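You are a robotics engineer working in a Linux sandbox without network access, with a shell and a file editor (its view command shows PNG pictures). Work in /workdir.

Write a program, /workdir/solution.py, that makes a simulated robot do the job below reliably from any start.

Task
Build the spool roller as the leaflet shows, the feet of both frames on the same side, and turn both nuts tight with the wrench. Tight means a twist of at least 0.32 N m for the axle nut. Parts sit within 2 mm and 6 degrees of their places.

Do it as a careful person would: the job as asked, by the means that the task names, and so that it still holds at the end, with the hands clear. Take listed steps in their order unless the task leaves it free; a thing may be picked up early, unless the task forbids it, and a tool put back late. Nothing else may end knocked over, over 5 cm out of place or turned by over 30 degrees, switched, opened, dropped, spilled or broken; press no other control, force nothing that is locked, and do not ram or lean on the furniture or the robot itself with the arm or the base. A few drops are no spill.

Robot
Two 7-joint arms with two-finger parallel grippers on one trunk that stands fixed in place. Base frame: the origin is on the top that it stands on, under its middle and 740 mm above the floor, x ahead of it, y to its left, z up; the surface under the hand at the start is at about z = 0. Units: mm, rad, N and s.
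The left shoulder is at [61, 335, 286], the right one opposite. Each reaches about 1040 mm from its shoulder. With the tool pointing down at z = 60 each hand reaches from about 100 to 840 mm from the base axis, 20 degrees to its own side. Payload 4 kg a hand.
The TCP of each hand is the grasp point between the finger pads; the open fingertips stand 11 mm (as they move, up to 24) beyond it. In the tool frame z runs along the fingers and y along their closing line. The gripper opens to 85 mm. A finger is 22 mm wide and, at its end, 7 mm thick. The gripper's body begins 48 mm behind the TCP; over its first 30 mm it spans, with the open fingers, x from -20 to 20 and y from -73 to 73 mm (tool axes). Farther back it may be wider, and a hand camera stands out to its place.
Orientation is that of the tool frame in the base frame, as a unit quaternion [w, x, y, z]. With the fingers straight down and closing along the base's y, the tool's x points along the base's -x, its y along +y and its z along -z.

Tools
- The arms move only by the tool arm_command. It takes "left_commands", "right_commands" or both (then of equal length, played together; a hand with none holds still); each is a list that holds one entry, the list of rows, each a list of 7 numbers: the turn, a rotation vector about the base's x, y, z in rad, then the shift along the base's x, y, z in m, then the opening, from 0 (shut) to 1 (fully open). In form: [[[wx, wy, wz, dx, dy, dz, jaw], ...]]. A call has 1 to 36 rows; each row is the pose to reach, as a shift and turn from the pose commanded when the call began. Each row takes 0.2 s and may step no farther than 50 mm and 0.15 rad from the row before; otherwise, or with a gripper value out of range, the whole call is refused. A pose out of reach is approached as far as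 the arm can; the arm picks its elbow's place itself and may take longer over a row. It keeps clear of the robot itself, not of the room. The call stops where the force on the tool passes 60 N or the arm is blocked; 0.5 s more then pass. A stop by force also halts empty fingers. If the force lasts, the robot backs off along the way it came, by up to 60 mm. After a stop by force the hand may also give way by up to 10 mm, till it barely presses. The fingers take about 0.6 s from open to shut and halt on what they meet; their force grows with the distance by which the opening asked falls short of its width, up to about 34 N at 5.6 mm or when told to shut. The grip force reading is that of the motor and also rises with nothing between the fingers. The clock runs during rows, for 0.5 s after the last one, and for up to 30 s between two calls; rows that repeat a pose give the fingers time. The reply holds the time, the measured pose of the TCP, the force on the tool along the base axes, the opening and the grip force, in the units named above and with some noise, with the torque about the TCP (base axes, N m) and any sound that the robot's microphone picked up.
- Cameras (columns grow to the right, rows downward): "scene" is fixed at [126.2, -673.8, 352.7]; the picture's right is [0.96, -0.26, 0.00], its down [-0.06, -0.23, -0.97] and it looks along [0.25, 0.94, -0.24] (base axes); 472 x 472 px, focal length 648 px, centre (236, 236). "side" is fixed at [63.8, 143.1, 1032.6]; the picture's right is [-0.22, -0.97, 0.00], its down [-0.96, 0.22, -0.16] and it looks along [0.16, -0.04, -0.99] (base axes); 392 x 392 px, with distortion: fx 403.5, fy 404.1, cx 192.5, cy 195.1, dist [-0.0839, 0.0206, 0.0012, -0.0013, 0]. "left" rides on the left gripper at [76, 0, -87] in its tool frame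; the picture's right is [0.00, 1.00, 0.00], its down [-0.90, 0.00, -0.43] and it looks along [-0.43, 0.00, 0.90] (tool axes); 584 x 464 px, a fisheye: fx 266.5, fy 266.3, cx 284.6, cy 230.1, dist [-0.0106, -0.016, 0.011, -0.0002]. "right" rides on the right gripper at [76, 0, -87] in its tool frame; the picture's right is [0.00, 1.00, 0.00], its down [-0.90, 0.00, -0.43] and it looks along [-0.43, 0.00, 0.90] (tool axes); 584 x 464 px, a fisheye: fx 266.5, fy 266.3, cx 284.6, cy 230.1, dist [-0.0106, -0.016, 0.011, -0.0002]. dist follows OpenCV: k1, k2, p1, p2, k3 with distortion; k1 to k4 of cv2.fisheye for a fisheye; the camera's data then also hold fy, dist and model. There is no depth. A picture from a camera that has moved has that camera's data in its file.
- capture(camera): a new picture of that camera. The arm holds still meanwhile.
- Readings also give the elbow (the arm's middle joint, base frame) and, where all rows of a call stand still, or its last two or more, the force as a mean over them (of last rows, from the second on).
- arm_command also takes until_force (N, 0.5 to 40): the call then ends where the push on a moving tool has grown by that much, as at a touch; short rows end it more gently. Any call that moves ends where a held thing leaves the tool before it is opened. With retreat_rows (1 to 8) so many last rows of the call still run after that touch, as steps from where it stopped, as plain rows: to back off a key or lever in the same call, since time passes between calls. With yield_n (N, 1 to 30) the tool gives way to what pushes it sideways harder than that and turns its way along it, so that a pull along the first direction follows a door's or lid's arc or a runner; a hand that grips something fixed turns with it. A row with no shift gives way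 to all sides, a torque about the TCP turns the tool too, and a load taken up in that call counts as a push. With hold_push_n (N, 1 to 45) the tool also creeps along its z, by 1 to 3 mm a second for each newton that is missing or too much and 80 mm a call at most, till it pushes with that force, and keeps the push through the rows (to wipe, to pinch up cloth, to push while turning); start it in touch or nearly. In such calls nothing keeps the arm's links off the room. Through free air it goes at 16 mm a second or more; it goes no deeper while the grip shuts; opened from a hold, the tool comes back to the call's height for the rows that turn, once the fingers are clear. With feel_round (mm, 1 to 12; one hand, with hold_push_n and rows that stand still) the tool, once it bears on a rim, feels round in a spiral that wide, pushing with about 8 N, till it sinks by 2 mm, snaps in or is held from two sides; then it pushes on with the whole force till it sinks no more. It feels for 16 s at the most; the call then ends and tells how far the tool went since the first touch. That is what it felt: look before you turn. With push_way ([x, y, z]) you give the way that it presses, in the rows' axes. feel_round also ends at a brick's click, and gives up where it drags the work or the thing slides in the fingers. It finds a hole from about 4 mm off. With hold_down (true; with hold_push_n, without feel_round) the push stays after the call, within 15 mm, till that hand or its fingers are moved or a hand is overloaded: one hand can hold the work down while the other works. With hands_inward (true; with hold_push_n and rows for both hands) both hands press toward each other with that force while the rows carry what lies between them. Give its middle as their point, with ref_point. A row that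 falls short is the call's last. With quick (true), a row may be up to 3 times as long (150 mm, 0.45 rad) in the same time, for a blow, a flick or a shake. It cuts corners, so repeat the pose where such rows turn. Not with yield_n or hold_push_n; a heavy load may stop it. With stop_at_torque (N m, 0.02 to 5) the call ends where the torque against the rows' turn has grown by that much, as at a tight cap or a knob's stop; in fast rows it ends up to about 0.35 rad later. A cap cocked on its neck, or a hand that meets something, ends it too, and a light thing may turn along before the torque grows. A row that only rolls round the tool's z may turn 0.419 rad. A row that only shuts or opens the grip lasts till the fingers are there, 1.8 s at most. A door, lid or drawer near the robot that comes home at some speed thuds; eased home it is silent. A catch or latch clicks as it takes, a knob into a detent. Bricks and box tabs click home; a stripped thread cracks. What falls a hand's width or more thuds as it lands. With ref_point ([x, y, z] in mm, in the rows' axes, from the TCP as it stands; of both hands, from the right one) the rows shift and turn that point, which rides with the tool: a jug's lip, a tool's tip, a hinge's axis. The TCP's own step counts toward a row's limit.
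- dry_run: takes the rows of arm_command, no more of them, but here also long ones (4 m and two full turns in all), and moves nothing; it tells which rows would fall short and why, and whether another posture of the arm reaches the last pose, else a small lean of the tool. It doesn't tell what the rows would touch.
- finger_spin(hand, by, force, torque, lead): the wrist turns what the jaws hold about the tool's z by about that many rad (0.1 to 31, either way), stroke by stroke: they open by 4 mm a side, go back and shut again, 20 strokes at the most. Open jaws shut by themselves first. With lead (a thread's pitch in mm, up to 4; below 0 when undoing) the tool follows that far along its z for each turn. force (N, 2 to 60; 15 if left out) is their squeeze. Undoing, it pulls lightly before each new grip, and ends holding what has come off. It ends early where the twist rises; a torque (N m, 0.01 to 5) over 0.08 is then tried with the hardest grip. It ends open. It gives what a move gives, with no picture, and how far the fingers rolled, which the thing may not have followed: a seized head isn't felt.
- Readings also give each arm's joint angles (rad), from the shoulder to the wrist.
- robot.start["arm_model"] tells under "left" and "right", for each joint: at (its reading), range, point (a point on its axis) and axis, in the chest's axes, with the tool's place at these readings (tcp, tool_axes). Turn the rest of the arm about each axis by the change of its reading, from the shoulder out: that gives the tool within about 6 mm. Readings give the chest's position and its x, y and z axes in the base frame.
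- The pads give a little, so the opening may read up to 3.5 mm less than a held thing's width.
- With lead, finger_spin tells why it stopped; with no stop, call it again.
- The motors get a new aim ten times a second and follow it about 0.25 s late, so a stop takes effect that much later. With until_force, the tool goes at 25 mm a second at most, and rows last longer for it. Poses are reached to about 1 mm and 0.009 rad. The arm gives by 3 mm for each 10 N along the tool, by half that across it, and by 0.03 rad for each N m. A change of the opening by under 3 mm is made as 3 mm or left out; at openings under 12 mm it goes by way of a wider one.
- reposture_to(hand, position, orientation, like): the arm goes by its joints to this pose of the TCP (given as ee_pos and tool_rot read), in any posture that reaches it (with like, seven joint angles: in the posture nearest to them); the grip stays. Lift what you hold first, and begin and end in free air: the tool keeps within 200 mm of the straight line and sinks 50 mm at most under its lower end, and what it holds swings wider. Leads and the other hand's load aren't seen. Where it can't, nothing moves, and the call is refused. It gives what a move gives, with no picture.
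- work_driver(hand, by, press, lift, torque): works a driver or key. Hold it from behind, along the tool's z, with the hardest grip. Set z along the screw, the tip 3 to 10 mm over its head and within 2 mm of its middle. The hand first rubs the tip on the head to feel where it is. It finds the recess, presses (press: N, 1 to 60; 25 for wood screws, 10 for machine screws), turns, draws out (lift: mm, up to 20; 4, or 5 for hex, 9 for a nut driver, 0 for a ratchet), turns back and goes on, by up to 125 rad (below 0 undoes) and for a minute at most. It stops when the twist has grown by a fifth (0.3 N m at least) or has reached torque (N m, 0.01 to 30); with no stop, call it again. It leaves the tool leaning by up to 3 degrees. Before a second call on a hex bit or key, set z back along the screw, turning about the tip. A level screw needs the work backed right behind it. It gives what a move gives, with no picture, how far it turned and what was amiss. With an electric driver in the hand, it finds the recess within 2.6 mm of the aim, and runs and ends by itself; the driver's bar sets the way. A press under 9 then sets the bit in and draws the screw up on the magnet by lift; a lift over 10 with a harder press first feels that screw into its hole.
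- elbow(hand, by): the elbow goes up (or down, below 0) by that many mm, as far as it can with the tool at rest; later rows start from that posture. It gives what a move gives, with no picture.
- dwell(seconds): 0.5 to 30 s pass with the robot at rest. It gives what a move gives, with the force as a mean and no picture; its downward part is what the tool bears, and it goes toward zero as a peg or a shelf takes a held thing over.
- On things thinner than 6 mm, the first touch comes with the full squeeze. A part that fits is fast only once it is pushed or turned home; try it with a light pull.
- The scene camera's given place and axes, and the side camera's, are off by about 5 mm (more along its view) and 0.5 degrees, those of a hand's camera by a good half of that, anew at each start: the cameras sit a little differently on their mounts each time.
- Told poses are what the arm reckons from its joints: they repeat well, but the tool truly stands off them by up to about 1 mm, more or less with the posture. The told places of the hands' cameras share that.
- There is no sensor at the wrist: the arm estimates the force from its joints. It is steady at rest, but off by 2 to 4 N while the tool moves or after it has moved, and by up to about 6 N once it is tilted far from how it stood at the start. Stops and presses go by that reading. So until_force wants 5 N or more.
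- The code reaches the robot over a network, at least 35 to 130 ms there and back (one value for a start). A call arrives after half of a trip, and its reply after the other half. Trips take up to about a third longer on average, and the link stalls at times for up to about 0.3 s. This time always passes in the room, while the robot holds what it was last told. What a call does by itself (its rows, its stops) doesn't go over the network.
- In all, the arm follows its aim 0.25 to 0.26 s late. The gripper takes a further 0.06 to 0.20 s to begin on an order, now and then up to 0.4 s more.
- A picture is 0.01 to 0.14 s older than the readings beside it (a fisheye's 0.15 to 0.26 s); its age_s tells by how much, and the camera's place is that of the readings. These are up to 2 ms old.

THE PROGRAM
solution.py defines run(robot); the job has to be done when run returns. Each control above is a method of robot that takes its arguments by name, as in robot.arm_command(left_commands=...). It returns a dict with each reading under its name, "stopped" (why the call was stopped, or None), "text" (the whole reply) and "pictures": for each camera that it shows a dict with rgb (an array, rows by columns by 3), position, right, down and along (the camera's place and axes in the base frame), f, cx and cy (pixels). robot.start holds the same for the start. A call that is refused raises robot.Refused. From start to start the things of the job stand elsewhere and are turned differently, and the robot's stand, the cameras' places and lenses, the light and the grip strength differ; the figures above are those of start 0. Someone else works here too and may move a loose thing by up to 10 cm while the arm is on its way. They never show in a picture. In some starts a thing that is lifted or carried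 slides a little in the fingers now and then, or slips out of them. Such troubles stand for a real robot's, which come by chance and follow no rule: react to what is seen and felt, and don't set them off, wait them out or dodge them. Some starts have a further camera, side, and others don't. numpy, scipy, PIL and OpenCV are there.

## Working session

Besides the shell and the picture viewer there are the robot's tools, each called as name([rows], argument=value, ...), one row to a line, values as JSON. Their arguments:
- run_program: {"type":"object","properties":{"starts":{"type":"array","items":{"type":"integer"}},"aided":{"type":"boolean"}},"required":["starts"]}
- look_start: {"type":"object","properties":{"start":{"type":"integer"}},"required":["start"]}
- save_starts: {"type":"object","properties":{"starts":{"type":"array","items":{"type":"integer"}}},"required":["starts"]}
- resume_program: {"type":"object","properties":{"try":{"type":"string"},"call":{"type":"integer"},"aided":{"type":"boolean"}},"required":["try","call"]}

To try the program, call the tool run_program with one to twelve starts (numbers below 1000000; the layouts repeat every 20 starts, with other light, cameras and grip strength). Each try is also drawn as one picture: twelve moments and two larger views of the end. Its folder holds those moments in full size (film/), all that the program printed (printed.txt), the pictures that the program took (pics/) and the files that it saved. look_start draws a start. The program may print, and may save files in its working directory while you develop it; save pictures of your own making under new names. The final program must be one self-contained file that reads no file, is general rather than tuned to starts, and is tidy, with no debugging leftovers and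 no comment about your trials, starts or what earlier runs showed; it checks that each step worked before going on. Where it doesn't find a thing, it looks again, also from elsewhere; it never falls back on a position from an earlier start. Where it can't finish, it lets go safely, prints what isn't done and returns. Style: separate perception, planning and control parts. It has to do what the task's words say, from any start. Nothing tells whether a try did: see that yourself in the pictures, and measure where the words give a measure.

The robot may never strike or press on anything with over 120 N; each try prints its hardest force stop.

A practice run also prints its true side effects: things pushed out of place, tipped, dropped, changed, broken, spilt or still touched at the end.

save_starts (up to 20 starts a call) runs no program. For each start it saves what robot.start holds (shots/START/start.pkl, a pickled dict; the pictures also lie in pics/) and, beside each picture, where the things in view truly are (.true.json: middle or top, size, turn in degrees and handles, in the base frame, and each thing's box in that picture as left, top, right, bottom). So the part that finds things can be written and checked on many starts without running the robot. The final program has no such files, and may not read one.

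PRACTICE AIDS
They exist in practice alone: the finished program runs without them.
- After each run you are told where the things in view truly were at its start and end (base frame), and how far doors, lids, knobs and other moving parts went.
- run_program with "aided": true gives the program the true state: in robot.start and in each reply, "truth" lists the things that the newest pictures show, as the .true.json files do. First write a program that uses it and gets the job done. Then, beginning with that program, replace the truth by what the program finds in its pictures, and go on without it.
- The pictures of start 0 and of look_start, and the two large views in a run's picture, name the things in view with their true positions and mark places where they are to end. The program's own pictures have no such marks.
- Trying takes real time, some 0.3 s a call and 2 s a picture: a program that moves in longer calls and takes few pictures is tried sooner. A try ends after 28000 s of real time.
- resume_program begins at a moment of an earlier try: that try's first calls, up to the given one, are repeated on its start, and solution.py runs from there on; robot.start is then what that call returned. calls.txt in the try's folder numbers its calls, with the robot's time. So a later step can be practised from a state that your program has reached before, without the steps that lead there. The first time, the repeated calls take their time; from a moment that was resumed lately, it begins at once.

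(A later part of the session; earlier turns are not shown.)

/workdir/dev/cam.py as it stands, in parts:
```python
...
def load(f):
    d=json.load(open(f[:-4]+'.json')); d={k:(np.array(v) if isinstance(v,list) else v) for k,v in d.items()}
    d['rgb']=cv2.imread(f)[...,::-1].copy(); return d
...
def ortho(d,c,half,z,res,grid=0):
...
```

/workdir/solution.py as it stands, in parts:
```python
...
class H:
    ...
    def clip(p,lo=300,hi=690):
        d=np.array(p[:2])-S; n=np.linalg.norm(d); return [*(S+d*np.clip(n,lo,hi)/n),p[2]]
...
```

View /workdir/pics/m1.png

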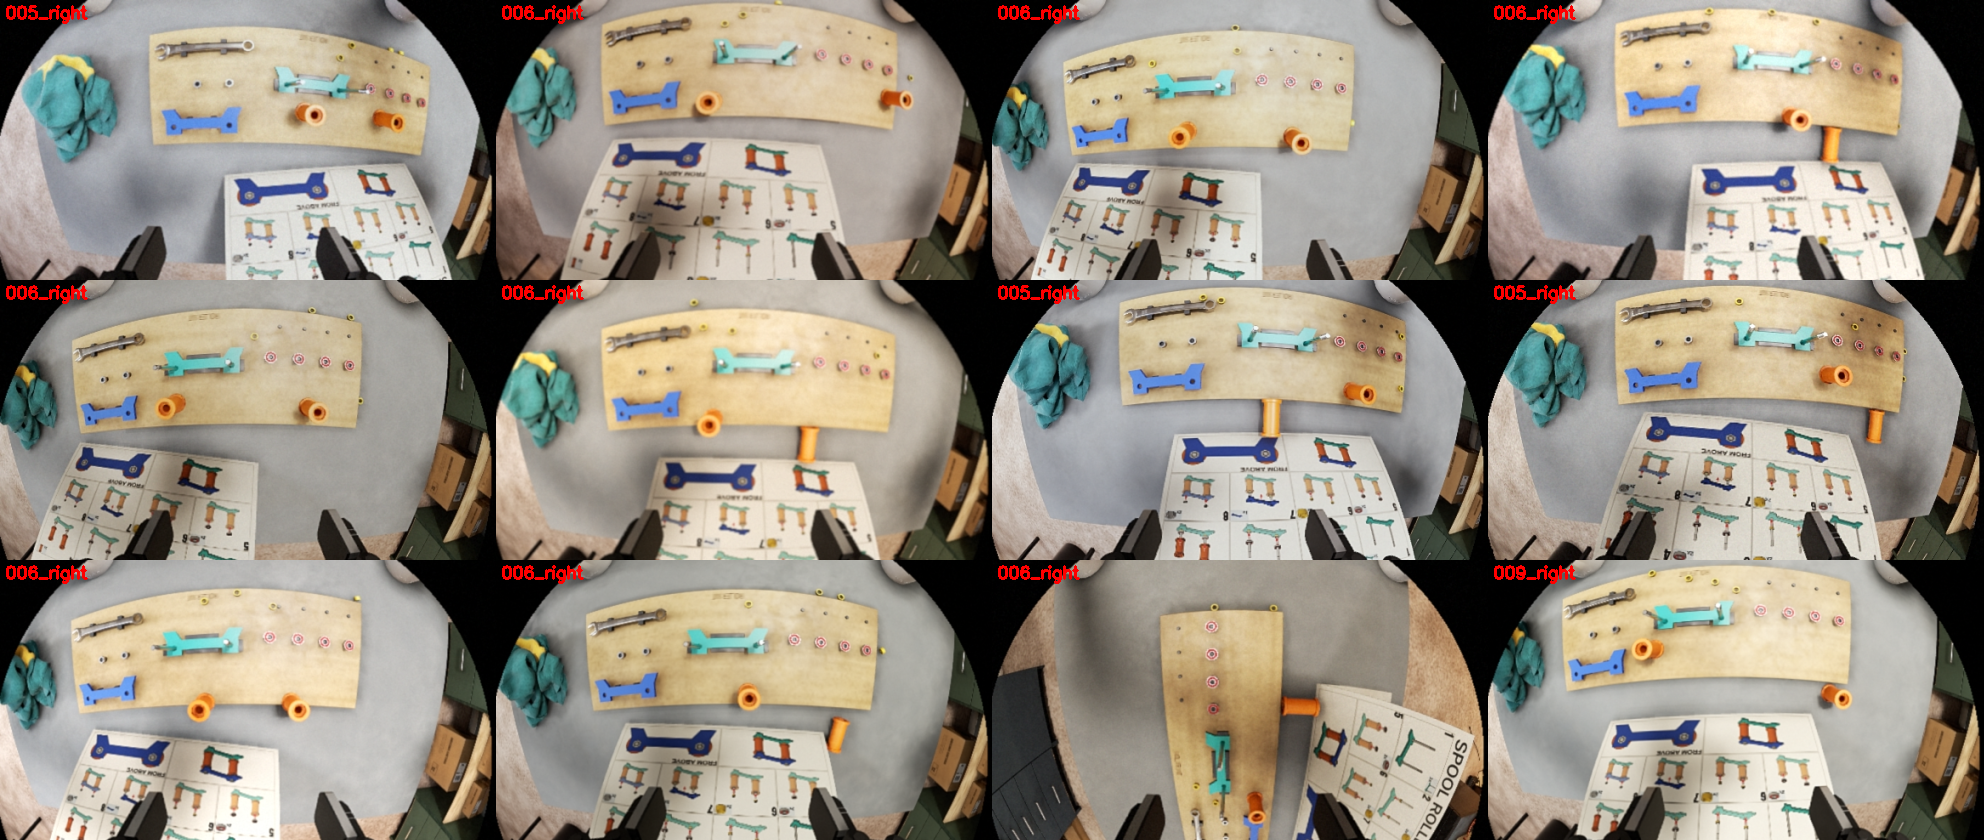

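View /workdir/pics/m2.png

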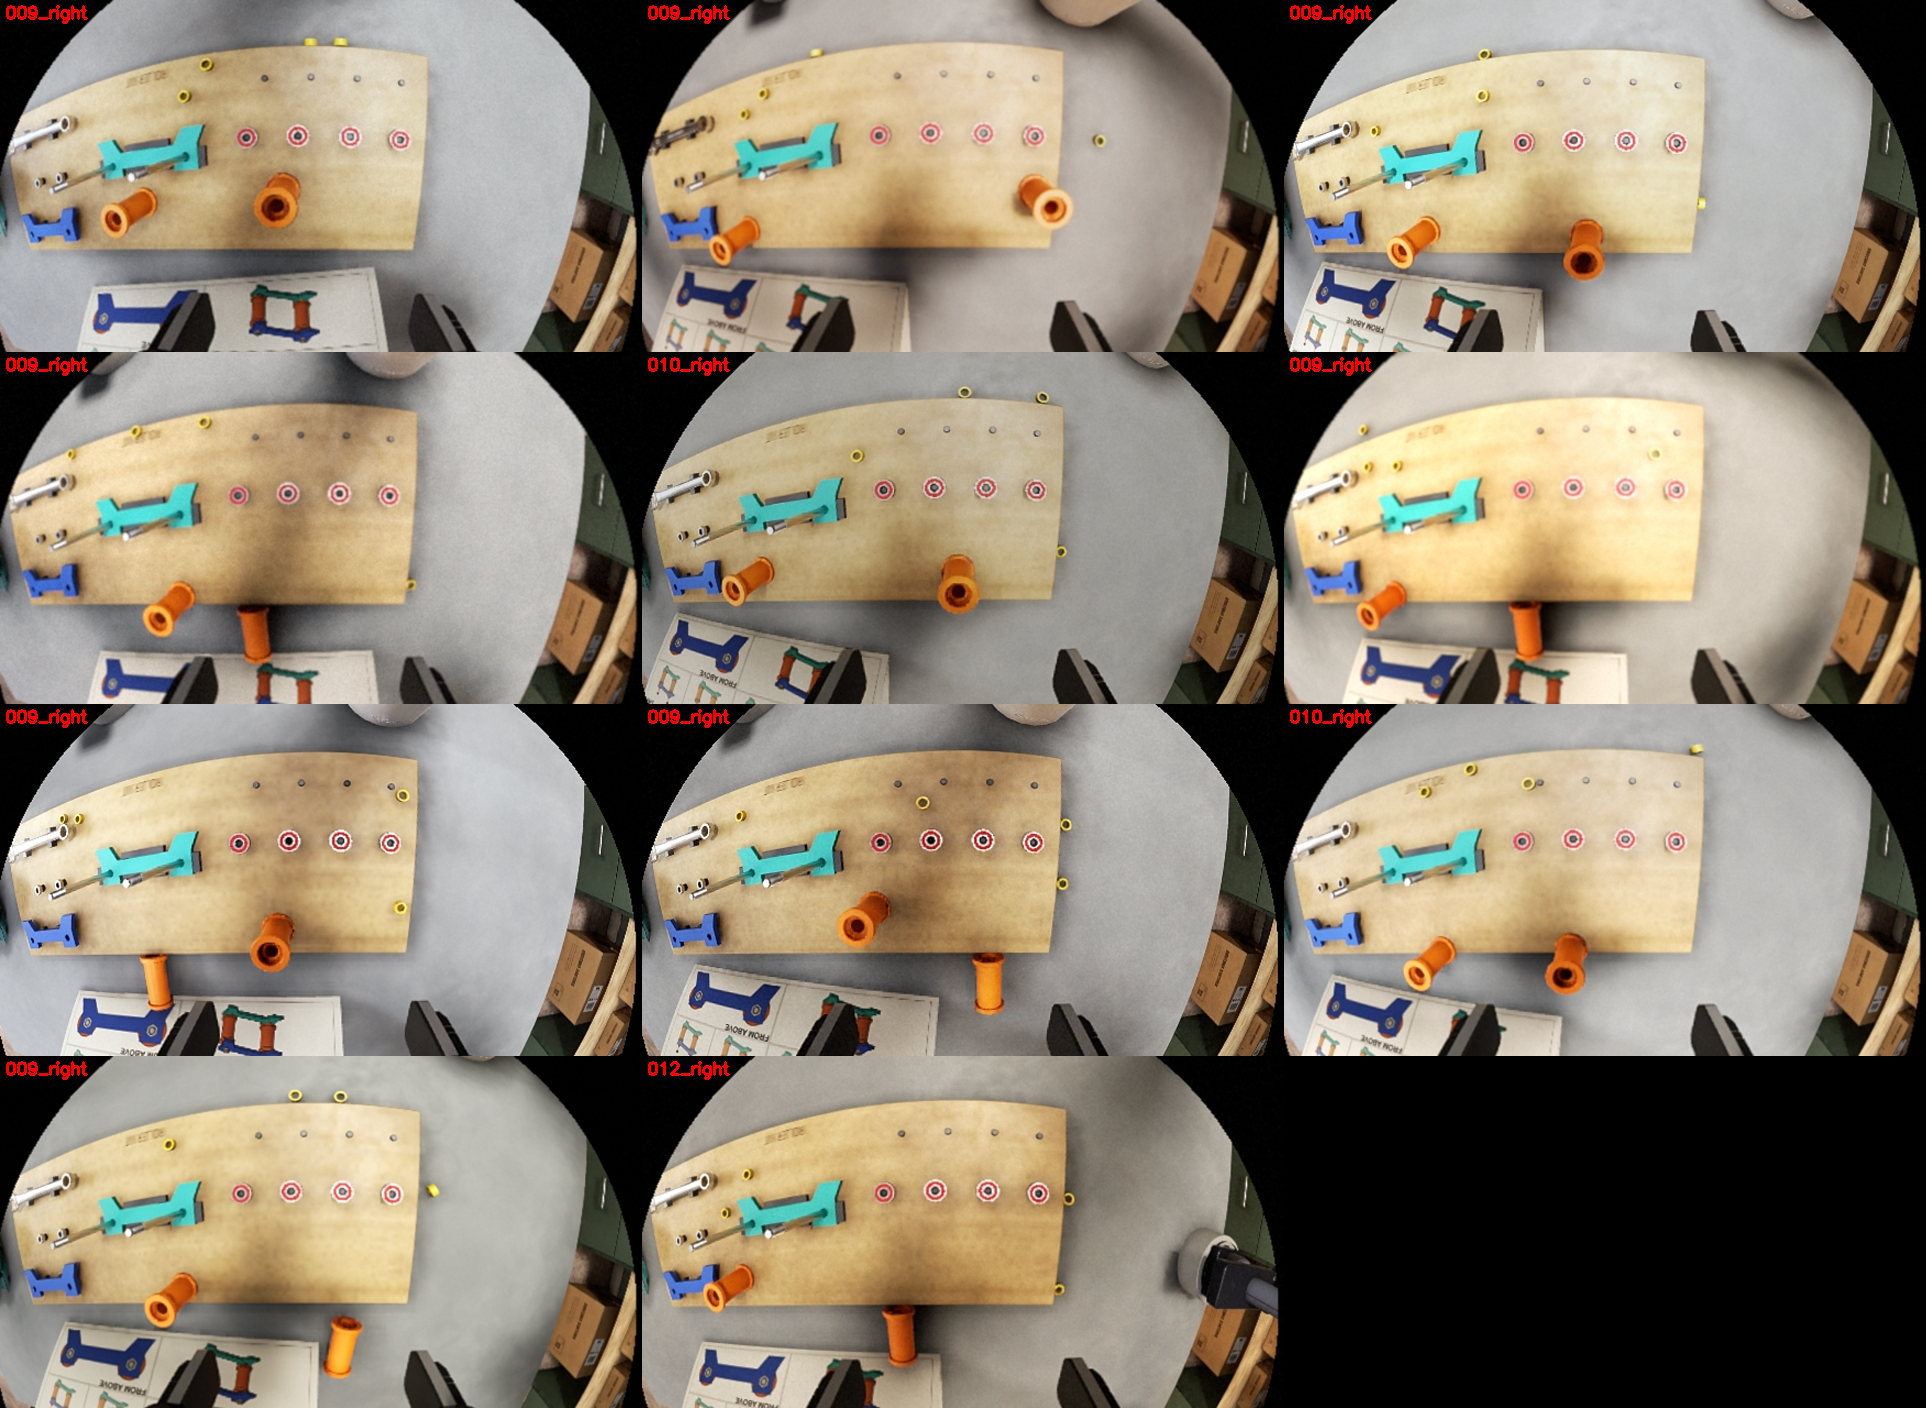

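```bash
cd /workdir; python3 - <<'E'
import json,glob,numpy as np,sys
sys.path.insert(0,'dev'); from cam import *
np.set_printoptions(precision=2,suppress=True,linewidth=200)
c,s=np.cos(np.radians(25.5)),np.sin(np.radians(25.5))
At=np.array([[0,1,0],[-c,0,-s],[-s,0,c]])
for st in (100,101,102,111):
    caps=[json.loads(l) for l in open(f'runs/008_start{st}/caps.jsonl')]
    fs=sorted(glob.glob(f'runs/008_start{st}/pics/*_right.png'))[1:]
    M=[];b=[]
    for cp,f in zip(caps,fs):
        d=load(f); A=np.array([d['right'],d['down'],d['along']]); R=A.T@At
        M.append(np.hstack([R,np.eye(3)])); b.append(d['position']-cp['p'])
    M=np.vstack(M);b=np.hstack(b)
    x=np.linalg.lstsq(np.vstack([M,[[0,0,0,0,0,1e-2]]]),np.r_[b,0],rcond=None)[0]; r=(M@x-b).reshape(-1,3)
    print(st,x,'res rms',r.std(0),'max',abs(r).max(0))
# ortho close-ups
ims=[]
d=load('runs/003_start0/pics/009_right.png'); ims.append(ortho(d,(237,-85),(30,100),30,0.125,10))
d=load('runs/003_start0/pics/011_right.png'); ims.append(ortho(d,(237,-85),(30,100),30,0.125,10))
cv2.imwrite('pics/m1.png',np.vstack(ims))
E
```

```text
100 [ 76.38  -0.09 -83.21  -0.91   0.12   3.27] res rms [0.19 0.14 0.18] max [0.37 0.31 0.33]
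101 [ 76.36   0.02 -86.34   0.64  -0.42   0.09] res rms [0.12 0.15 0.14] max [0.21 0.29 0.23]
102 [ 76.4    0.07 -84.19   0.72  -0.1    2.31] res rms [0.15 0.17 0.16] max [0.32 0.34 0.33]
111 [ 76.26  -0.02 -91.15   0.65   0.21  -4.71] res rms [0.14 0.12 0.18] max [0.32 0.22 0.39]
```

View /workdir/pics/m1.png

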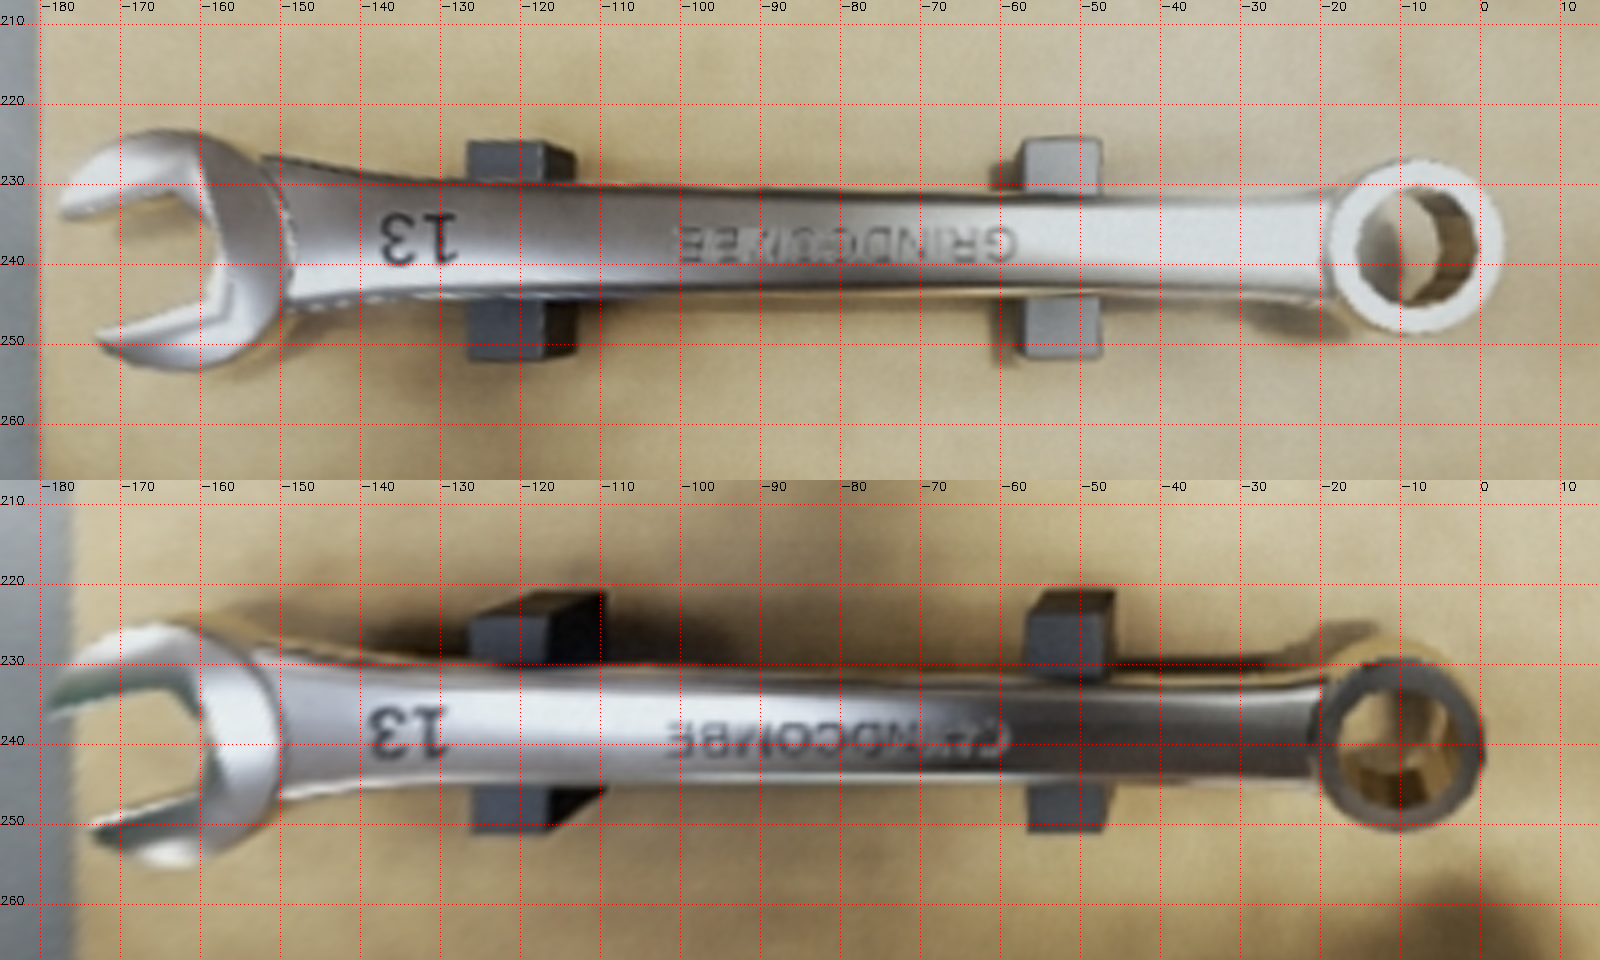

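```bash
mkdir -p /workdir/src; cd /workdir
cat > src/a_geometry.py <<'E'
"""Builds the spool roller from its kit and tightens both nuts with the spanner.

Lengths are in mm, angles in rad, forces in N; poses are in the robot's base frame.
The parts of this file: geometry and the kit, perception, planning, control, the job.
"""
import itertools
from dataclasses import dataclass, replace

import cv2
import numpy as np
from scipy import ndimage
from scipy.optimize import least_squares
from scipy.spatial.transform import Rotation

# ======================================================================================
# Geometry and the kit
# ======================================================================================

UP = np.array([0.0, 0.0, 1.0])
DEG = np.pi / 180


class Trouble(Exception):
    """A step did not work."""


def turn(vector):
    return Rotation.from_rotvec(np.asarray(vector, float)).as_matrix()


def turn_vector(matrix):
    return Rotation.from_matrix(matrix).as_rotvec()


def turn_z(angle):
    return turn(UP * angle)


def turn_y(angle):
    return turn([0, angle, 0])


def unit(vectors):
    return vectors / np.maximum(np.linalg.norm(vectors, axis=-1, keepdims=True), 1e-9)


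def heading(vector):
    return np.arctan2(vector[1], vector[0])


def way(angle):
    return np.array([np.cos(angle), np.sin(angle), 0.0])


def wrap(angle, period=2 * np.pi):
    return (angle + period / 2) % period - period / 2


def at_height(point, z):
    return np.array([point[0], point[1], z])


def apart(a, b):
    """Distance as seen from above."""
    return np.hypot(a[0] - b[0], a[1] - b[1])


class Prism:
    """A convex outline (counter-clockwise, in its body's xy plane) drawn out along z."""

    def __init__(self, outline, low, high):
        self.outline, self.low, self.high = np.array(outline, float), low, high
        count = len(self.outline)
        edges = np.roll(self.outline, -1, axis=0) - self.outline
        sides = unit(np.c_[edges[:, 1], -edges[:, 0], np.zeros(count)])
        self.normals = np.vstack([sides, UP, -UP])
        self.offsets = np.r_[np.sum(sides[:, :2] * self.outline, axis=1), high, -low]
        self.corners = np.vstack([np.c_[self.outline, np.full(count, z)] for z in (low, high)])

    def entry(self, eye, rays):
        """How far along each ray from the eye the prism begins; infinite where it is missed."""
        slope = rays @ self.normals.T
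        along = (self.offsets - self.normals @ eye) / np.where(abs(slope) < 1e-9, 1e-9, slope)
        enter = np.where(slope < 0, along, -np.inf).max(axis=1)
        leave = np.where(slope >= 0, along, np.inf).min(axis=1)
        return np.where((enter <= leave + 1e-6) & (leave > 0), enter, np.inf)

    def contour(self, eye, step):
        """Points of the silhouette as seen from the eye, their tangents and outward directions."""
        count = len(self.outline)
        facing = self.normals @ eye > self.offsets
        sides, here = facing[:count], np.arange(count)
        ahead = (here + 1) % count
        pairs = np.vstack([np.c_[here, ahead][sides != facing[count + 1]],
                           np.c_[here, ahead][sides != facing[count]] + count,
                           np.c_[here, here + count][sides != np.roll(sides, 1)]])
        starts, spans = self.corners[pairs[:, 0]], np.diff(self.corners[pairs], axis=1)[:, 0]
        shares = np.ceil(np.linalg.norm(spans, axis=1) / step).astype(int)
        edge = np.repeat(np.arange(len(pairs)), shares)
        part = (np.arange(len(edge)) - np.repeat(np.cumsum(shares) - shares, shares) + 0.5) / shares[edge]
        points, tangents = starts[edge] + part[:, None] * spans[edge], unit(spans[edge])
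        outward = unit(np.cross(tangents, points - eye))
        outward *= np.sign(np.sum(outward * (points - self.corners.mean(axis=0)), axis=1))[:, None]
        return points, tangents, outward


def disc(radius, low, high, x=0.0, corners=24):
    angles = np.arange(corners) * 2 * np.pi / corners
    return Prism(np.c_[x + radius * np.cos(angles), radius * np.sin(angles)], low, high)


def box(x, y, z):
    return Prism([(x[0], y[0]), (x[1], y[0]), (x[1], y[1]), (x[0], y[1])], *z)


def frame_plate():
    """Either frame: x runs through its two holes, and its feet point along -y."""
    foot = np.array([(48.0, -32), (72, -32), (64, -14), (36, -14)])
    return [box((36, 64), (-14, 14), (-4, 4)), box((-64, -36), (-14, 14), (-4, 4)),
            box((-36, 36), (-14, 4), (-4, 4)), Prism(foot, -4, 4), Prism(foot[::-1] * [-1, 1], -4, 4)]


def spanner_faces():
    """The upper faces of ring and handle: the origin lies in the ring, x runs along the handle."""
    stations = [(9, 6.6), (25, 5.8), (70, 5.9), (105, 6.6), (138, 8.4)]
    return [disc(10.5, 4.5, 4.5)] + [Prism([(a, -p), (b, -q), (b, q), (a, p)], 2, 2)
                                     for (a, p), (b, q) in zip(stations, stations[1:])]


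@dataclass(frozen=True, eq=False)
class Kind:
    name: str
    colour: str             # the colour feature that sets it off
    seen: list              # the prisms that show this colour
    solid: list             # the prisms that take up room
    height: float
    width: float = 0.0      # between the fingers
    rests: tuple = ()       # heights above the board at which the kit may hold its underside


BOARD_TOP = 14.0
AXLE_TIP = 126.0
AXLE_PITCH = 100.0
SPOOL = [disc(18, -34, -30), disc(16, -30, 30), disc(18, 30, 34)]
PLANK = [box((-300, 300), (-110, 110), (-7, 7))]
BOARD = Kind("board", "wood", PLANK, PLANK, 14)
AXLE_FRAME = Kind("axle frame", "teal", frame_plate(),
                  frame_plate() + [disc(4, 4, 108, x, 12) for x in (-50, 50)], 8)
SIDE_FRAME = Kind("side frame", "blue", frame_plate(), frame_plate(), 8, 18, (10,))
SPACER = Kind("spacer", "yellow", [disc(6.5, -4, 4)], [disc(6.5, -4, 4)], 8, 13)
BEARING = Kind("bearing", "red", [disc(9.3, 3.5, 3.5)], [disc(11, -3.5, 3.5)], 7, 22, (5,))
ROLLER = Kind("roller", "orange", SPOOL, SPOOL, 68, 32)
NUT = Kind("nut", "steel", [disc(7.5, 3.25, 3.25, corners=6)], [disc(7.5, -3.25, 3.25, corners=6)], 6.5, 13, (8,))
SPANNER = Kind("spanner", "steel", spanner_faces(),
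               [disc(10.5, -4.5, 4.5), box((9, 140), (-6.5, 6.5), (-2, 2)), disc(15, -3, 3, 154)], 9, 12, (10,))


@dataclass(eq=False)
class Body:
    kind: Kind
    place: np.ndarray
    axes: np.ndarray
    score: float = 0.0

    def to_world(self, points):
        return np.asarray(points, float) @ self.axes.T + self.place

    def to_local(self, points):
        return (points - self.place) @ self.axes

    def corners(self):
        return self.to_world(np.vstack([prism.corners for prism in self.kind.solid]))

    def entry(self, eye, rays, prisms=None):
        eye, rays = self.to_local(eye), rays @ self.axes
        return np.min([prism.entry(eye, rays) for prism in prisms or self.kind.solid], axis=0)

    @property
    def upright(self):
        return abs(self.axes[2, 2]) > 0.9


def finger_reach(width):
    """How far the fingertips stand beyond the TCP at this opening."""
    return np.sqrt(57.5 ** 2 - (width / 2 - 5.6) ** 2) - 33.1


def finger_boxes(width):
    """Pads, finger backs and links at this opening, as ranges along the tool's x, y and z."""
    tip, inner = finger_reach(width), width / 2
    one_side = [((-11, 11), (inner, inner + 7.5), (tip - 18, tip)),
                ((-12, 12), (inner, inner + 15), (tip - 38, tip - 18)),
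                ((-19, 19), (inner, inner + 31), (tip - 60, tip - 38)),
                ((-20, 20), (0, max(inner + 31, 62)), (-100, min(tip - 60, -42)))]
    return one_side + [(x, (-y[1], -y[0]), z) for x, y, z in one_side]


E
cat > src/b_perception.py <<'E'
# ======================================================================================
# Perception
# ======================================================================================

COLOURS = {
    "teal": lambda r, g, b: g - r - 0.7 * np.maximum(b - g, 0),
    "blue": lambda r, g, b: b - np.maximum(g, r),
    "orange": lambda r, g, b: r - 0.7 * g - 0.3 * b,
    "yellow": lambda r, g, b: np.minimum(r, g) - b - abs(r - g),
    "red": lambda r, g, b: r - g - 0.6 * np.maximum(g - b, 0),
    "wood": lambda r, g, b: 300 * (r - b) / (r + b + 30),
    "steel": lambda r, g, b: 300 * (b - r) / (r + b + 30),
}
CLEAR_EDGE = 10.0       # fall of a colour feature per pixel that counts as a full edge
FIELD_OF_VIEW = 60 * DEG


class Mount:
    """How a camera sits on its hand: place and axes (as rows) in the tool frame."""

    def __init__(self, picture, tcp, tool):
        self.told_axes = np.array([picture[k] for k in ("right", "down", "along")]) @ tool
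        self.axes = self.told_axes
        self.place = (np.array(picture["position"]) - tcp) @ tool


class View:
    """A picture of a hand's fisheye camera, with the pose and opening of that hand."""

    def __init__(self, picture, tcp, width, mount):
        told = np.array([picture[k] for k in ("right", "down", "along")])
        self.tool = Rotation.from_matrix(told.T @ mount.told_axes).as_matrix()
        self.tcp, self.mount = np.array(tcp, float), mount
        self.rgb = np.asarray(picture["rgb"])
        self.focal = np.array([picture["f"], picture["fy"]])
        self.centre = np.array([picture["cx"], picture["cy"]])
        self.bend = np.r_[np.array(picture["dist"], float)[::-1], 1.0]
        fingers = Kind("fingers", "", [], [box(*ranges) for ranges in finger_boxes(width)], 0)
        self.hand = [Body(fingers, self.tcp, self.tool)]
        self.features = {}

    @property
    def eye(self):
        return self.tcp + self.tool @ self.mount.place

    @property
    def axes(self):
        return self.mount.axes @ self.tool.T

    def project(self, points):
        local = (points - self.eye) @ self.axes.T
        aside = np.maximum(np.hypot(local[..., 0], local[..., 1]), 1e-9)
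        angle = np.arctan2(aside, local[..., 2])
        scale = angle * np.polyval(self.bend, np.minimum(angle, 1.5) ** 2) / aside
        return self.centre + self.focal * local[..., :2] * scale[..., None]

    def rays(self, pixels):
        flat = (pixels - self.centre) / self.focal
        angle = bent = np.linalg.norm(flat, axis=-1, keepdims=True)
        for _ in range(4):
            angle = bent / np.polyval(self.bend, angle ** 2)
        return np.concatenate([unit(flat) * np.sin(angle), np.cos(angle)], axis=-1) @ self.axes

    def on_level(self, pixels, z):
        rays = self.rays(pixels)
        return self.eye + rays * (z - self.eye[2]) / np.minimum(rays[..., 2:], -0.05)

    def shows(self, points, others=()):
        """Which points are in the picture and not hidden by the hand or by the other bodies."""
        pixels, rays = self.project(points), unit(points - self.eye)
        size = np.array(self.rgb.shape[1::-1])
        free = (rays @ self.axes[2] > np.cos(FIELD_OF_VIEW)) & np.all((pixels > 4) & (pixels < size - 5), axis=1)
        distance = np.linalg.norm(points - self.eye, axis=1)
        for body in [*self.hand, *others]:
            corners = body.corners()
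            middle = corners.mean(axis=0)
            near = free & (np.linalg.norm(np.cross(rays, middle - self.eye), axis=1)
                           < np.linalg.norm(corners - middle, axis=1).max())
            if near.any():
                free[near] = body.entry(self.eye, rays[near]) > distance[near] - 1.5
        return free

    def feature(self, colour):
        if colour not in self.features:
            smooth = cv2.GaussianBlur(self.rgb.astype(np.float32), (0, 0), 0.7)
            self.features[colour] = COLOURS[colour](*np.moveaxis(smooth, 2, 0))
        return self.features[colour]

    def sample(self, colour, pixels):
        return ndimage.map_coordinates(self.feature(colour), [pixels[..., 1], pixels[..., 0]], order=1, mode="nearest")


@dataclass
class Edges:
    """Silhouette points of a body, each with the edge that was found for it in a view."""
    view: View
    points: np.ndarray
    normals: np.ndarray
    found: np.ndarray
    strength: np.ndarray

    def misses(self, body):
        return np.sum((self.view.project(body.to_world(self.points)) - self.found) * self.normals, axis=1)


def find_edges(body, view, others, reach):
    """Looks across the body's visible silhouette for the fall of its colour, up to reach pixels off."""
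    eye = body.to_local(view.eye)
    pixel = np.linalg.norm(eye) / view.focal[0]
    step = pixel * (8 if body.kind is BOARD else 2)
    points, tangents, outward = (np.vstack(part) for part in zip(*(p.contour(eye, step) for p in body.kind.seen)))
    outside, inside = (body.to_world(points + side * pixel * outward) for side in (1.5, -1.5))
    keep = np.isinf(body.entry(view.eye, unit(outside - view.eye), body.kind.seen))
    keep &= view.shows(np.vstack([outside, inside]), others).reshape(2, -1).all(axis=0)
    points = points[keep]
    pixels = view.project(body.to_world(points))
    along = unit(view.project(body.to_world(points + 0.1 * tangents[keep])) - pixels)
    normals = np.c_[along[:, 1], -along[:, 0]]
    normals *= np.sign(np.sum(normals * (view.project(outside[keep]) - pixels), axis=1))[:, None]

    steps = np.arange(-reach - 1, reach + 1.1, 0.5)
    profile = view.sample(body.kind.colour, pixels[:, None] + steps[:, None] * normals[:, None])
    fall, steps = profile[:, :-2] - profile[:, 2:], steps[1:-1]
    best = 1 + np.argmax((fall * np.exp(-0.5 * (steps / reach) ** 2))[:, 1:-1], axis=1)
    before, peak, after = (fall[np.arange(len(fall)), best + k] for k in (-1, 0, 1))
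    shift = steps[best] + np.clip(0.25 * (after - before) / np.maximum(2 * peak - before - after, 1e-3), -0.5, 0.5)
    return Edges(view, points, normals, pixels + shift[:, None] * normals, np.clip(peak / CLEAR_EDGE, 0, 1))


def moved(body, change):
    return replace(body, place=body.place + change[:3], axes=turn(change[3:6]) @ body.axes)


def fit(body, views, slack, others=(), reaches=(6, 3, 2)):
    """Moves a body till its silhouettes lie on the edges in the views, and scores the match from 0 to 1.

    slack tells how far it may plausibly shift along and turn about x, y and z."""
    slack, change = np.array(slack, float), np.zeros(6)
    for reach in reaches:
        edges = [find_edges(moved(body, change * slack), view, others, reach) for view in views]
        edges = [e for e in edges if len(e.points) >= 8]
        if not edges:
            return replace(body, score=0.0)
        for _ in range(3):
            def residuals(x):
                trial = moved(body, x * slack)
                return np.concatenate([e.misses(trial) for e in edges])
            misses = residuals(change)
            slopes = np.array([(residuals(change + d) - misses) / 1e-3 if s else 0 * misses
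                               for d, s in zip(np.eye(6) * 1e-3, slack)]).T
            weights = np.concatenate([e.strength for e in edges]) ** 2 / (1 + (3 * misses / reach) ** 2)
            change -= np.linalg.solve(slopes.T @ (weights[:, None] * slopes) + np.eye(6),
                                      slopes.T @ (weights * misses) + change)
    body = moved(body, change * slack)
    body.score = np.mean(np.concatenate([e.strength * np.exp(-0.5 * e.misses(body) ** 2) for e in edges]))
    return body


def calibrate(mount, views, frame, others):
    """Corrects a camera's mount so that views from all round agree on the axle frame, and returns the frame."""
    place, axes = mount.place, mount.axes

    def apply(x):
        mount.place, mount.axes = place + x[:3], axes @ turn(x[3:6] / 200)
        return moved(frame, [x[6], x[7], 0, 0, 0, x[8] / 100])

    x = np.zeros(10)
    for reach in (9, 5, 3, 2, 2):
        edges = [find_edges(apply(x), view, others, reach) for view in views]

        def residuals(trial):
            body = apply(trial)
            return np.concatenate([e.strength * (e.misses(body) + trial[9]) for e in edges] + [trial / 10])
        x = least_squares(residuals, x, loss="cauchy", f_scale=reach / 4).x
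    return fit(apply(x), views, (1, 1, 0, 0, 0, 0.02), others, (2,))


def blobs(view, colour):
    """The pixels of each patch in which a colour stands out from its surroundings."""
    feature = view.feature(colour)
    if colour in ("yellow", "red", "steel"):
        around = cv2.medianBlur(np.clip(feature + 128, 0, 255).astype(np.uint8), 61 if colour == "steel" else 41)
        mask = feature - (around - 128.0) > 28
    else:
        mask = feature / (view.rgb.max(axis=2) + 30.0) > {"teal": 0.13, "blue": 0.13, "orange": 0.42}[colour]
    count, labels = cv2.connectedComponents(cv2.morphologyEx(mask.astype(np.uint8), cv2.MORPH_CLOSE, np.ones((3, 3))))
    places = ndimage.value_indices(labels, ignore_value=0)
    return [np.c_[columns, rows].astype(float) for rows, columns in places.values() if len(rows) >= 10]


E
cat > dev/ds.py <<'E'
import json,glob,pickle,sys,os,numpy as np,cv2
sys.path.insert(0,'/workdir/dev')
from cam import load
np.set_printoptions(precision=2,suppress=True,linewidth=200)
def src(g,parts='ab'):
    for f in sorted(glob.glob('/workdir/src/[%s]_*.py'%parts)): exec(compile(open(f).read(),f,'exec'),g)
def views008(S,st,run='008'):
    d=f'/workdir/runs/{run}_start{st}'
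    caps=[json.loads(l) for l in open(d+'/caps.jsonl')]
    fs=sorted(glob.glob(d+'/pics/*_right.png'))[1:]
    m=S['Mount'](load(fs[0]),np.array(caps[0]['p']),np.array(caps[0]['R']))
    V=[S['View'](load(f),c['p'],c['w'],m) for c,f in zip(caps,fs)]
    tr={}
    if os.path.exists(d+'/truth.pkl'):
        for t in pickle.load(open(d+'/truth.pkl','rb')):
            for x in (t or []): tr[(x['name'],tuple(x['centre']))]=x
    return m,V,list(tr.values())
def draw(S,view,bodies,scale=3,others=(),crop=None):
    im=cv2.resize(view.rgb[...,::-1].copy(),None,fx=scale,fy=scale,interpolation=cv2.INTER_CUBIC)
    for b in bodies:
        e=S['find_edges'](b,view,[o for o in others if o is not b],2)
        for p,q,s in zip(view.project(b.to_world(e.points)),e.found,e.strength):
            cv2.circle(im,tuple(np.round((p+.5)*scale-.5).astype(int)),1,(0,0,255) if s>.5 else (0,0,0),-1)
    if crop is not None:
        c=((view.project(np.array(crop[0],float))+.5)*scale).astype(int); h=crop[1]
        im=cv2.copyMakeBorder(im,h,h,h,h,0)[max(c[1],0):max(c[1],0)+2*h,max(c[0],0):max(c[0],0)+2*h]
        if im.shape[:2]!=(2*h,2*h): im=np.zeros((2*h,2*h,3),np.uint8)
    return im
def tile(ims,cols,out):
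    ims=list(ims)
    while len(ims)%cols: ims.append(ims[0]*0)
    cv2.imwrite(out,np.vstack([np.hstack(ims[i:i+cols]) for i in range(0,len(ims),cols)]))
E
cat > dev/t_cal.py <<'E'
from ds import *
import time
S=globals(); src(S)
ims=[]
for st in (100,101,102,103,104,105,107,108,109,110,111):
    m,V,tr=views008(S,st); af=[t for t in tr if t['name']=='axle frame'][0]; bd=[t for t in tr if 'board' in t['name']][0]
    f=Body(AXLE_FRAME,np.array([*bd['centre'][:2],18.]),turn_z(af['yaw']*DEG)); p0=m.place.copy()
    oth=[Body(ROLLER,np.array(t['centre']),np.eye(3)) for t in tr if t['name']=='flanged roller' and t['tilt']==0]
    t=time.time(); g=calibrate(m,V[4:8],f,oth); t=time.time()-t
    print(st,'%.1fs'%t,'dt',m.place-p0,'dw',turn_vector(m.told_axes.T@m.axes)/DEG,'frame',g.place-f.place,'%.2f'%(heading(g.axes[:,0])/DEG),'%.2f'%g.score)
    print('    ',np.array([fit(g,[v],(3,3,0,0,0,.1),oth).place[:2]-g.place[:2] for v in V]).T)
    if st in(105,107,111): ims+=[draw(S,v,[g],3,oth,(g.place,250)) for v in V[4:8]]
tile(ims,4,'/workdir/pics/m1.png')
E
cd dev; python3 t_cal.py
```

```text
100 0.2s dt [-1.95 -3.28  3.09] dw [0.72 0.55 1.06] frame [ 0.   -0.33  0.  ] -89.43 0.84
     [[-0.26  1.99  0.33 -1.86  0.15  0.07 -0.1  -0.05  2.38  2.74 -0.6  -1.17 -2.62  1.37]
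 [ 0.31  0.44  0.12  0.49  0.11 -0.26  0.16 -0.11 -0.66 -1.59 -1.64 -0.3  -0.86 -2.3 ]]
101 0.1s dt [ 1.21 -2.35  6.21] dw [0.8  0.7  0.64] frame [-0.13  0.03  0.  ] -89.57 0.82
     [[  0.85   1.59   0.33  -1.31   0.12   0.09  -0.13  -0.09   0.43   1.12  -0.67  -0.67  -1.94   0.83]
 [  1.     1.89   0.44   1.33  -0.07  -0.04   0.05   0.02   1.32 -10.42   0.68   0.59   0.46  -2.43]]
102 0.1s dt [8.13 1.46 4.3 ] dw [-0.27  0.75 -0.16] frame [ 0.23 -0.85  0.  ] -90.25 0.82
     [[ 1.37 -0.03  0.59  0.5   0.37  0.03 -0.16 -0.08 -0.1  -2.27  0.23  0.07  0.22 -0.84]
 [-0.01  0.19  0.25 -0.52  0.14 -0.21 -0.02  0.03 -0.45 -4.27  0.49  0.21 -0.81 -2.3 ]]
103 0.1s dt [ 8.08  1.13 -1.3 ] dw [ 0.27  0.64 -0.01] frame [ 0.13 -0.38  0.  ] -90.04 0.83
     [[ 1.89  0.03  0.42  0.17  0.12  0.16 -0.11 -0.09 -0.84 -0.08  0.52  0.44 -0.3  -0.34]
 [-0.2   0.01 -0.12 -0.24  0.1  -0.32  0.23 -0.16 -1.17 -0.21 -0.14 -0.76 -1.32 -2.49]]
104 0.1s dt [ 4.37 -1.54  0.7 ] dw [ 0.15  0.97 -0.02] frame [-0.23 -0.37  0.  ] -89.94 0.83
     [[ 2.16  0.93  0.54  0.15  0.22  0.02 -0.26 -0.03 -0.35  0.48  1.07 -0.36 -0.09 -0.37 -0.1 ]
 [ 0.56  0.64  0.03 -1.21  0.21 -0.19 -0.04  0.03 -2.02  0.43 -3.76 -0.49 -0.07 -1.21 -2.27]]
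105 0.1s dt [ 1.05 -1.37  2.84] dw [0.5  0.47 0.29] frame [0.48 0.21 0.  ] -89.64 0.84
     [[ 1.98  1.67  0.47 -0.95  0.24  0.03 -0.05 -0.07 -0.89  0.47 -0.8  -0.57 -1.76  0.95]
 [-0.09  0.43  0.1  -0.55  0.16 -0.25  0.12 -0.12  0.44 -0.47 -0.24 -0.3  -1.56 -2.26]]
107 0.1s dt [ 3.36 -1.71 -1.31] dw [0.74 0.39 0.37] frame [ 0.09 -0.02  0.  ] -89.46 0.86
     [[ 0.7   1.73  0.01 -1.8  -0.06  0.09 -0.24  0.   -0.94 -1.41 -1.   -2.36  0.95]
 [-0.05  1.92 -0.    0.8   0.09 -0.21  0.13 -0.16 -1.54 -1.37 -0.43 -0.66 -2.44]]
108 0.1s dt [ 1.47 -2.81  0.88] dw [0.56 0.26 0.87] frame [ 0.03 -0.17  0.  ] -89.11 0.84
     [[-1.52  2.74  0.18 -2.91  0.21  0.07 -0.11 -0.07  4.22  2.95  3.94 -2.48 -2.28 -3.14  1.79]
 [-0.03  1.79  0.18  1.5   0.12 -0.32  0.23 -0.16 -6.56 -7.32 -4.75 -1.63 -0.12  0.55 -2.82]]
109 0.1s dt [ 3.36 -0.51  3.2 ] dw [0.16 0.69 0.42] frame [-0.33  0.4   0.  ] -89.54 0.83
     [[ 1.79  1.3   0.1  -0.95  0.11  0.06 -0.24 -0.04  2.67 -0.9  -0.51 -1.18  1.08]
 [ 0.7   1.07  0.17 -0.59  0.14 -0.2  -0.05  0.02 -3.92 -0.47 -0.4  -0.91 -2.24]]
110 0.1s dt [ 3.37  1.7  -2.21] dw [-0.39  0.66  0.22] frame [ 0.32 -0.12  0.  ] -90.02 0.84
     [[ 1.55  0.5   0.25  0.07  0.13  0.03 -0.22 -0.02  0.07  0.48  0.2  -0.07  0.25 -0.35 -0.17]
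 [-0.01 -0.32  0.23 -0.74  0.11 -0.17 -0.02  0.05 -5.62 -0.36 -2.34 -0.33 -0.42 -0.69 -2.44]]
111 0.1s dt [ 1.3  -0.97  2.89] dw [-0.35  0.14 -0.21] frame [-0.29 -0.08  0.  ] 0.06 0.89
     [[-0.41  1.57  0.18 -0.19  0.05 -0.08  0.17 -0.15  1.58 -1.   -0.6  -0.19  0.04  0.68]
 [-1.2  -0.28 -0.26 -0.64 -0.02 -0.01 -0.03  0.11  1.41  0.27 -0.71 -0.05 -0.02 -0.33]]
```

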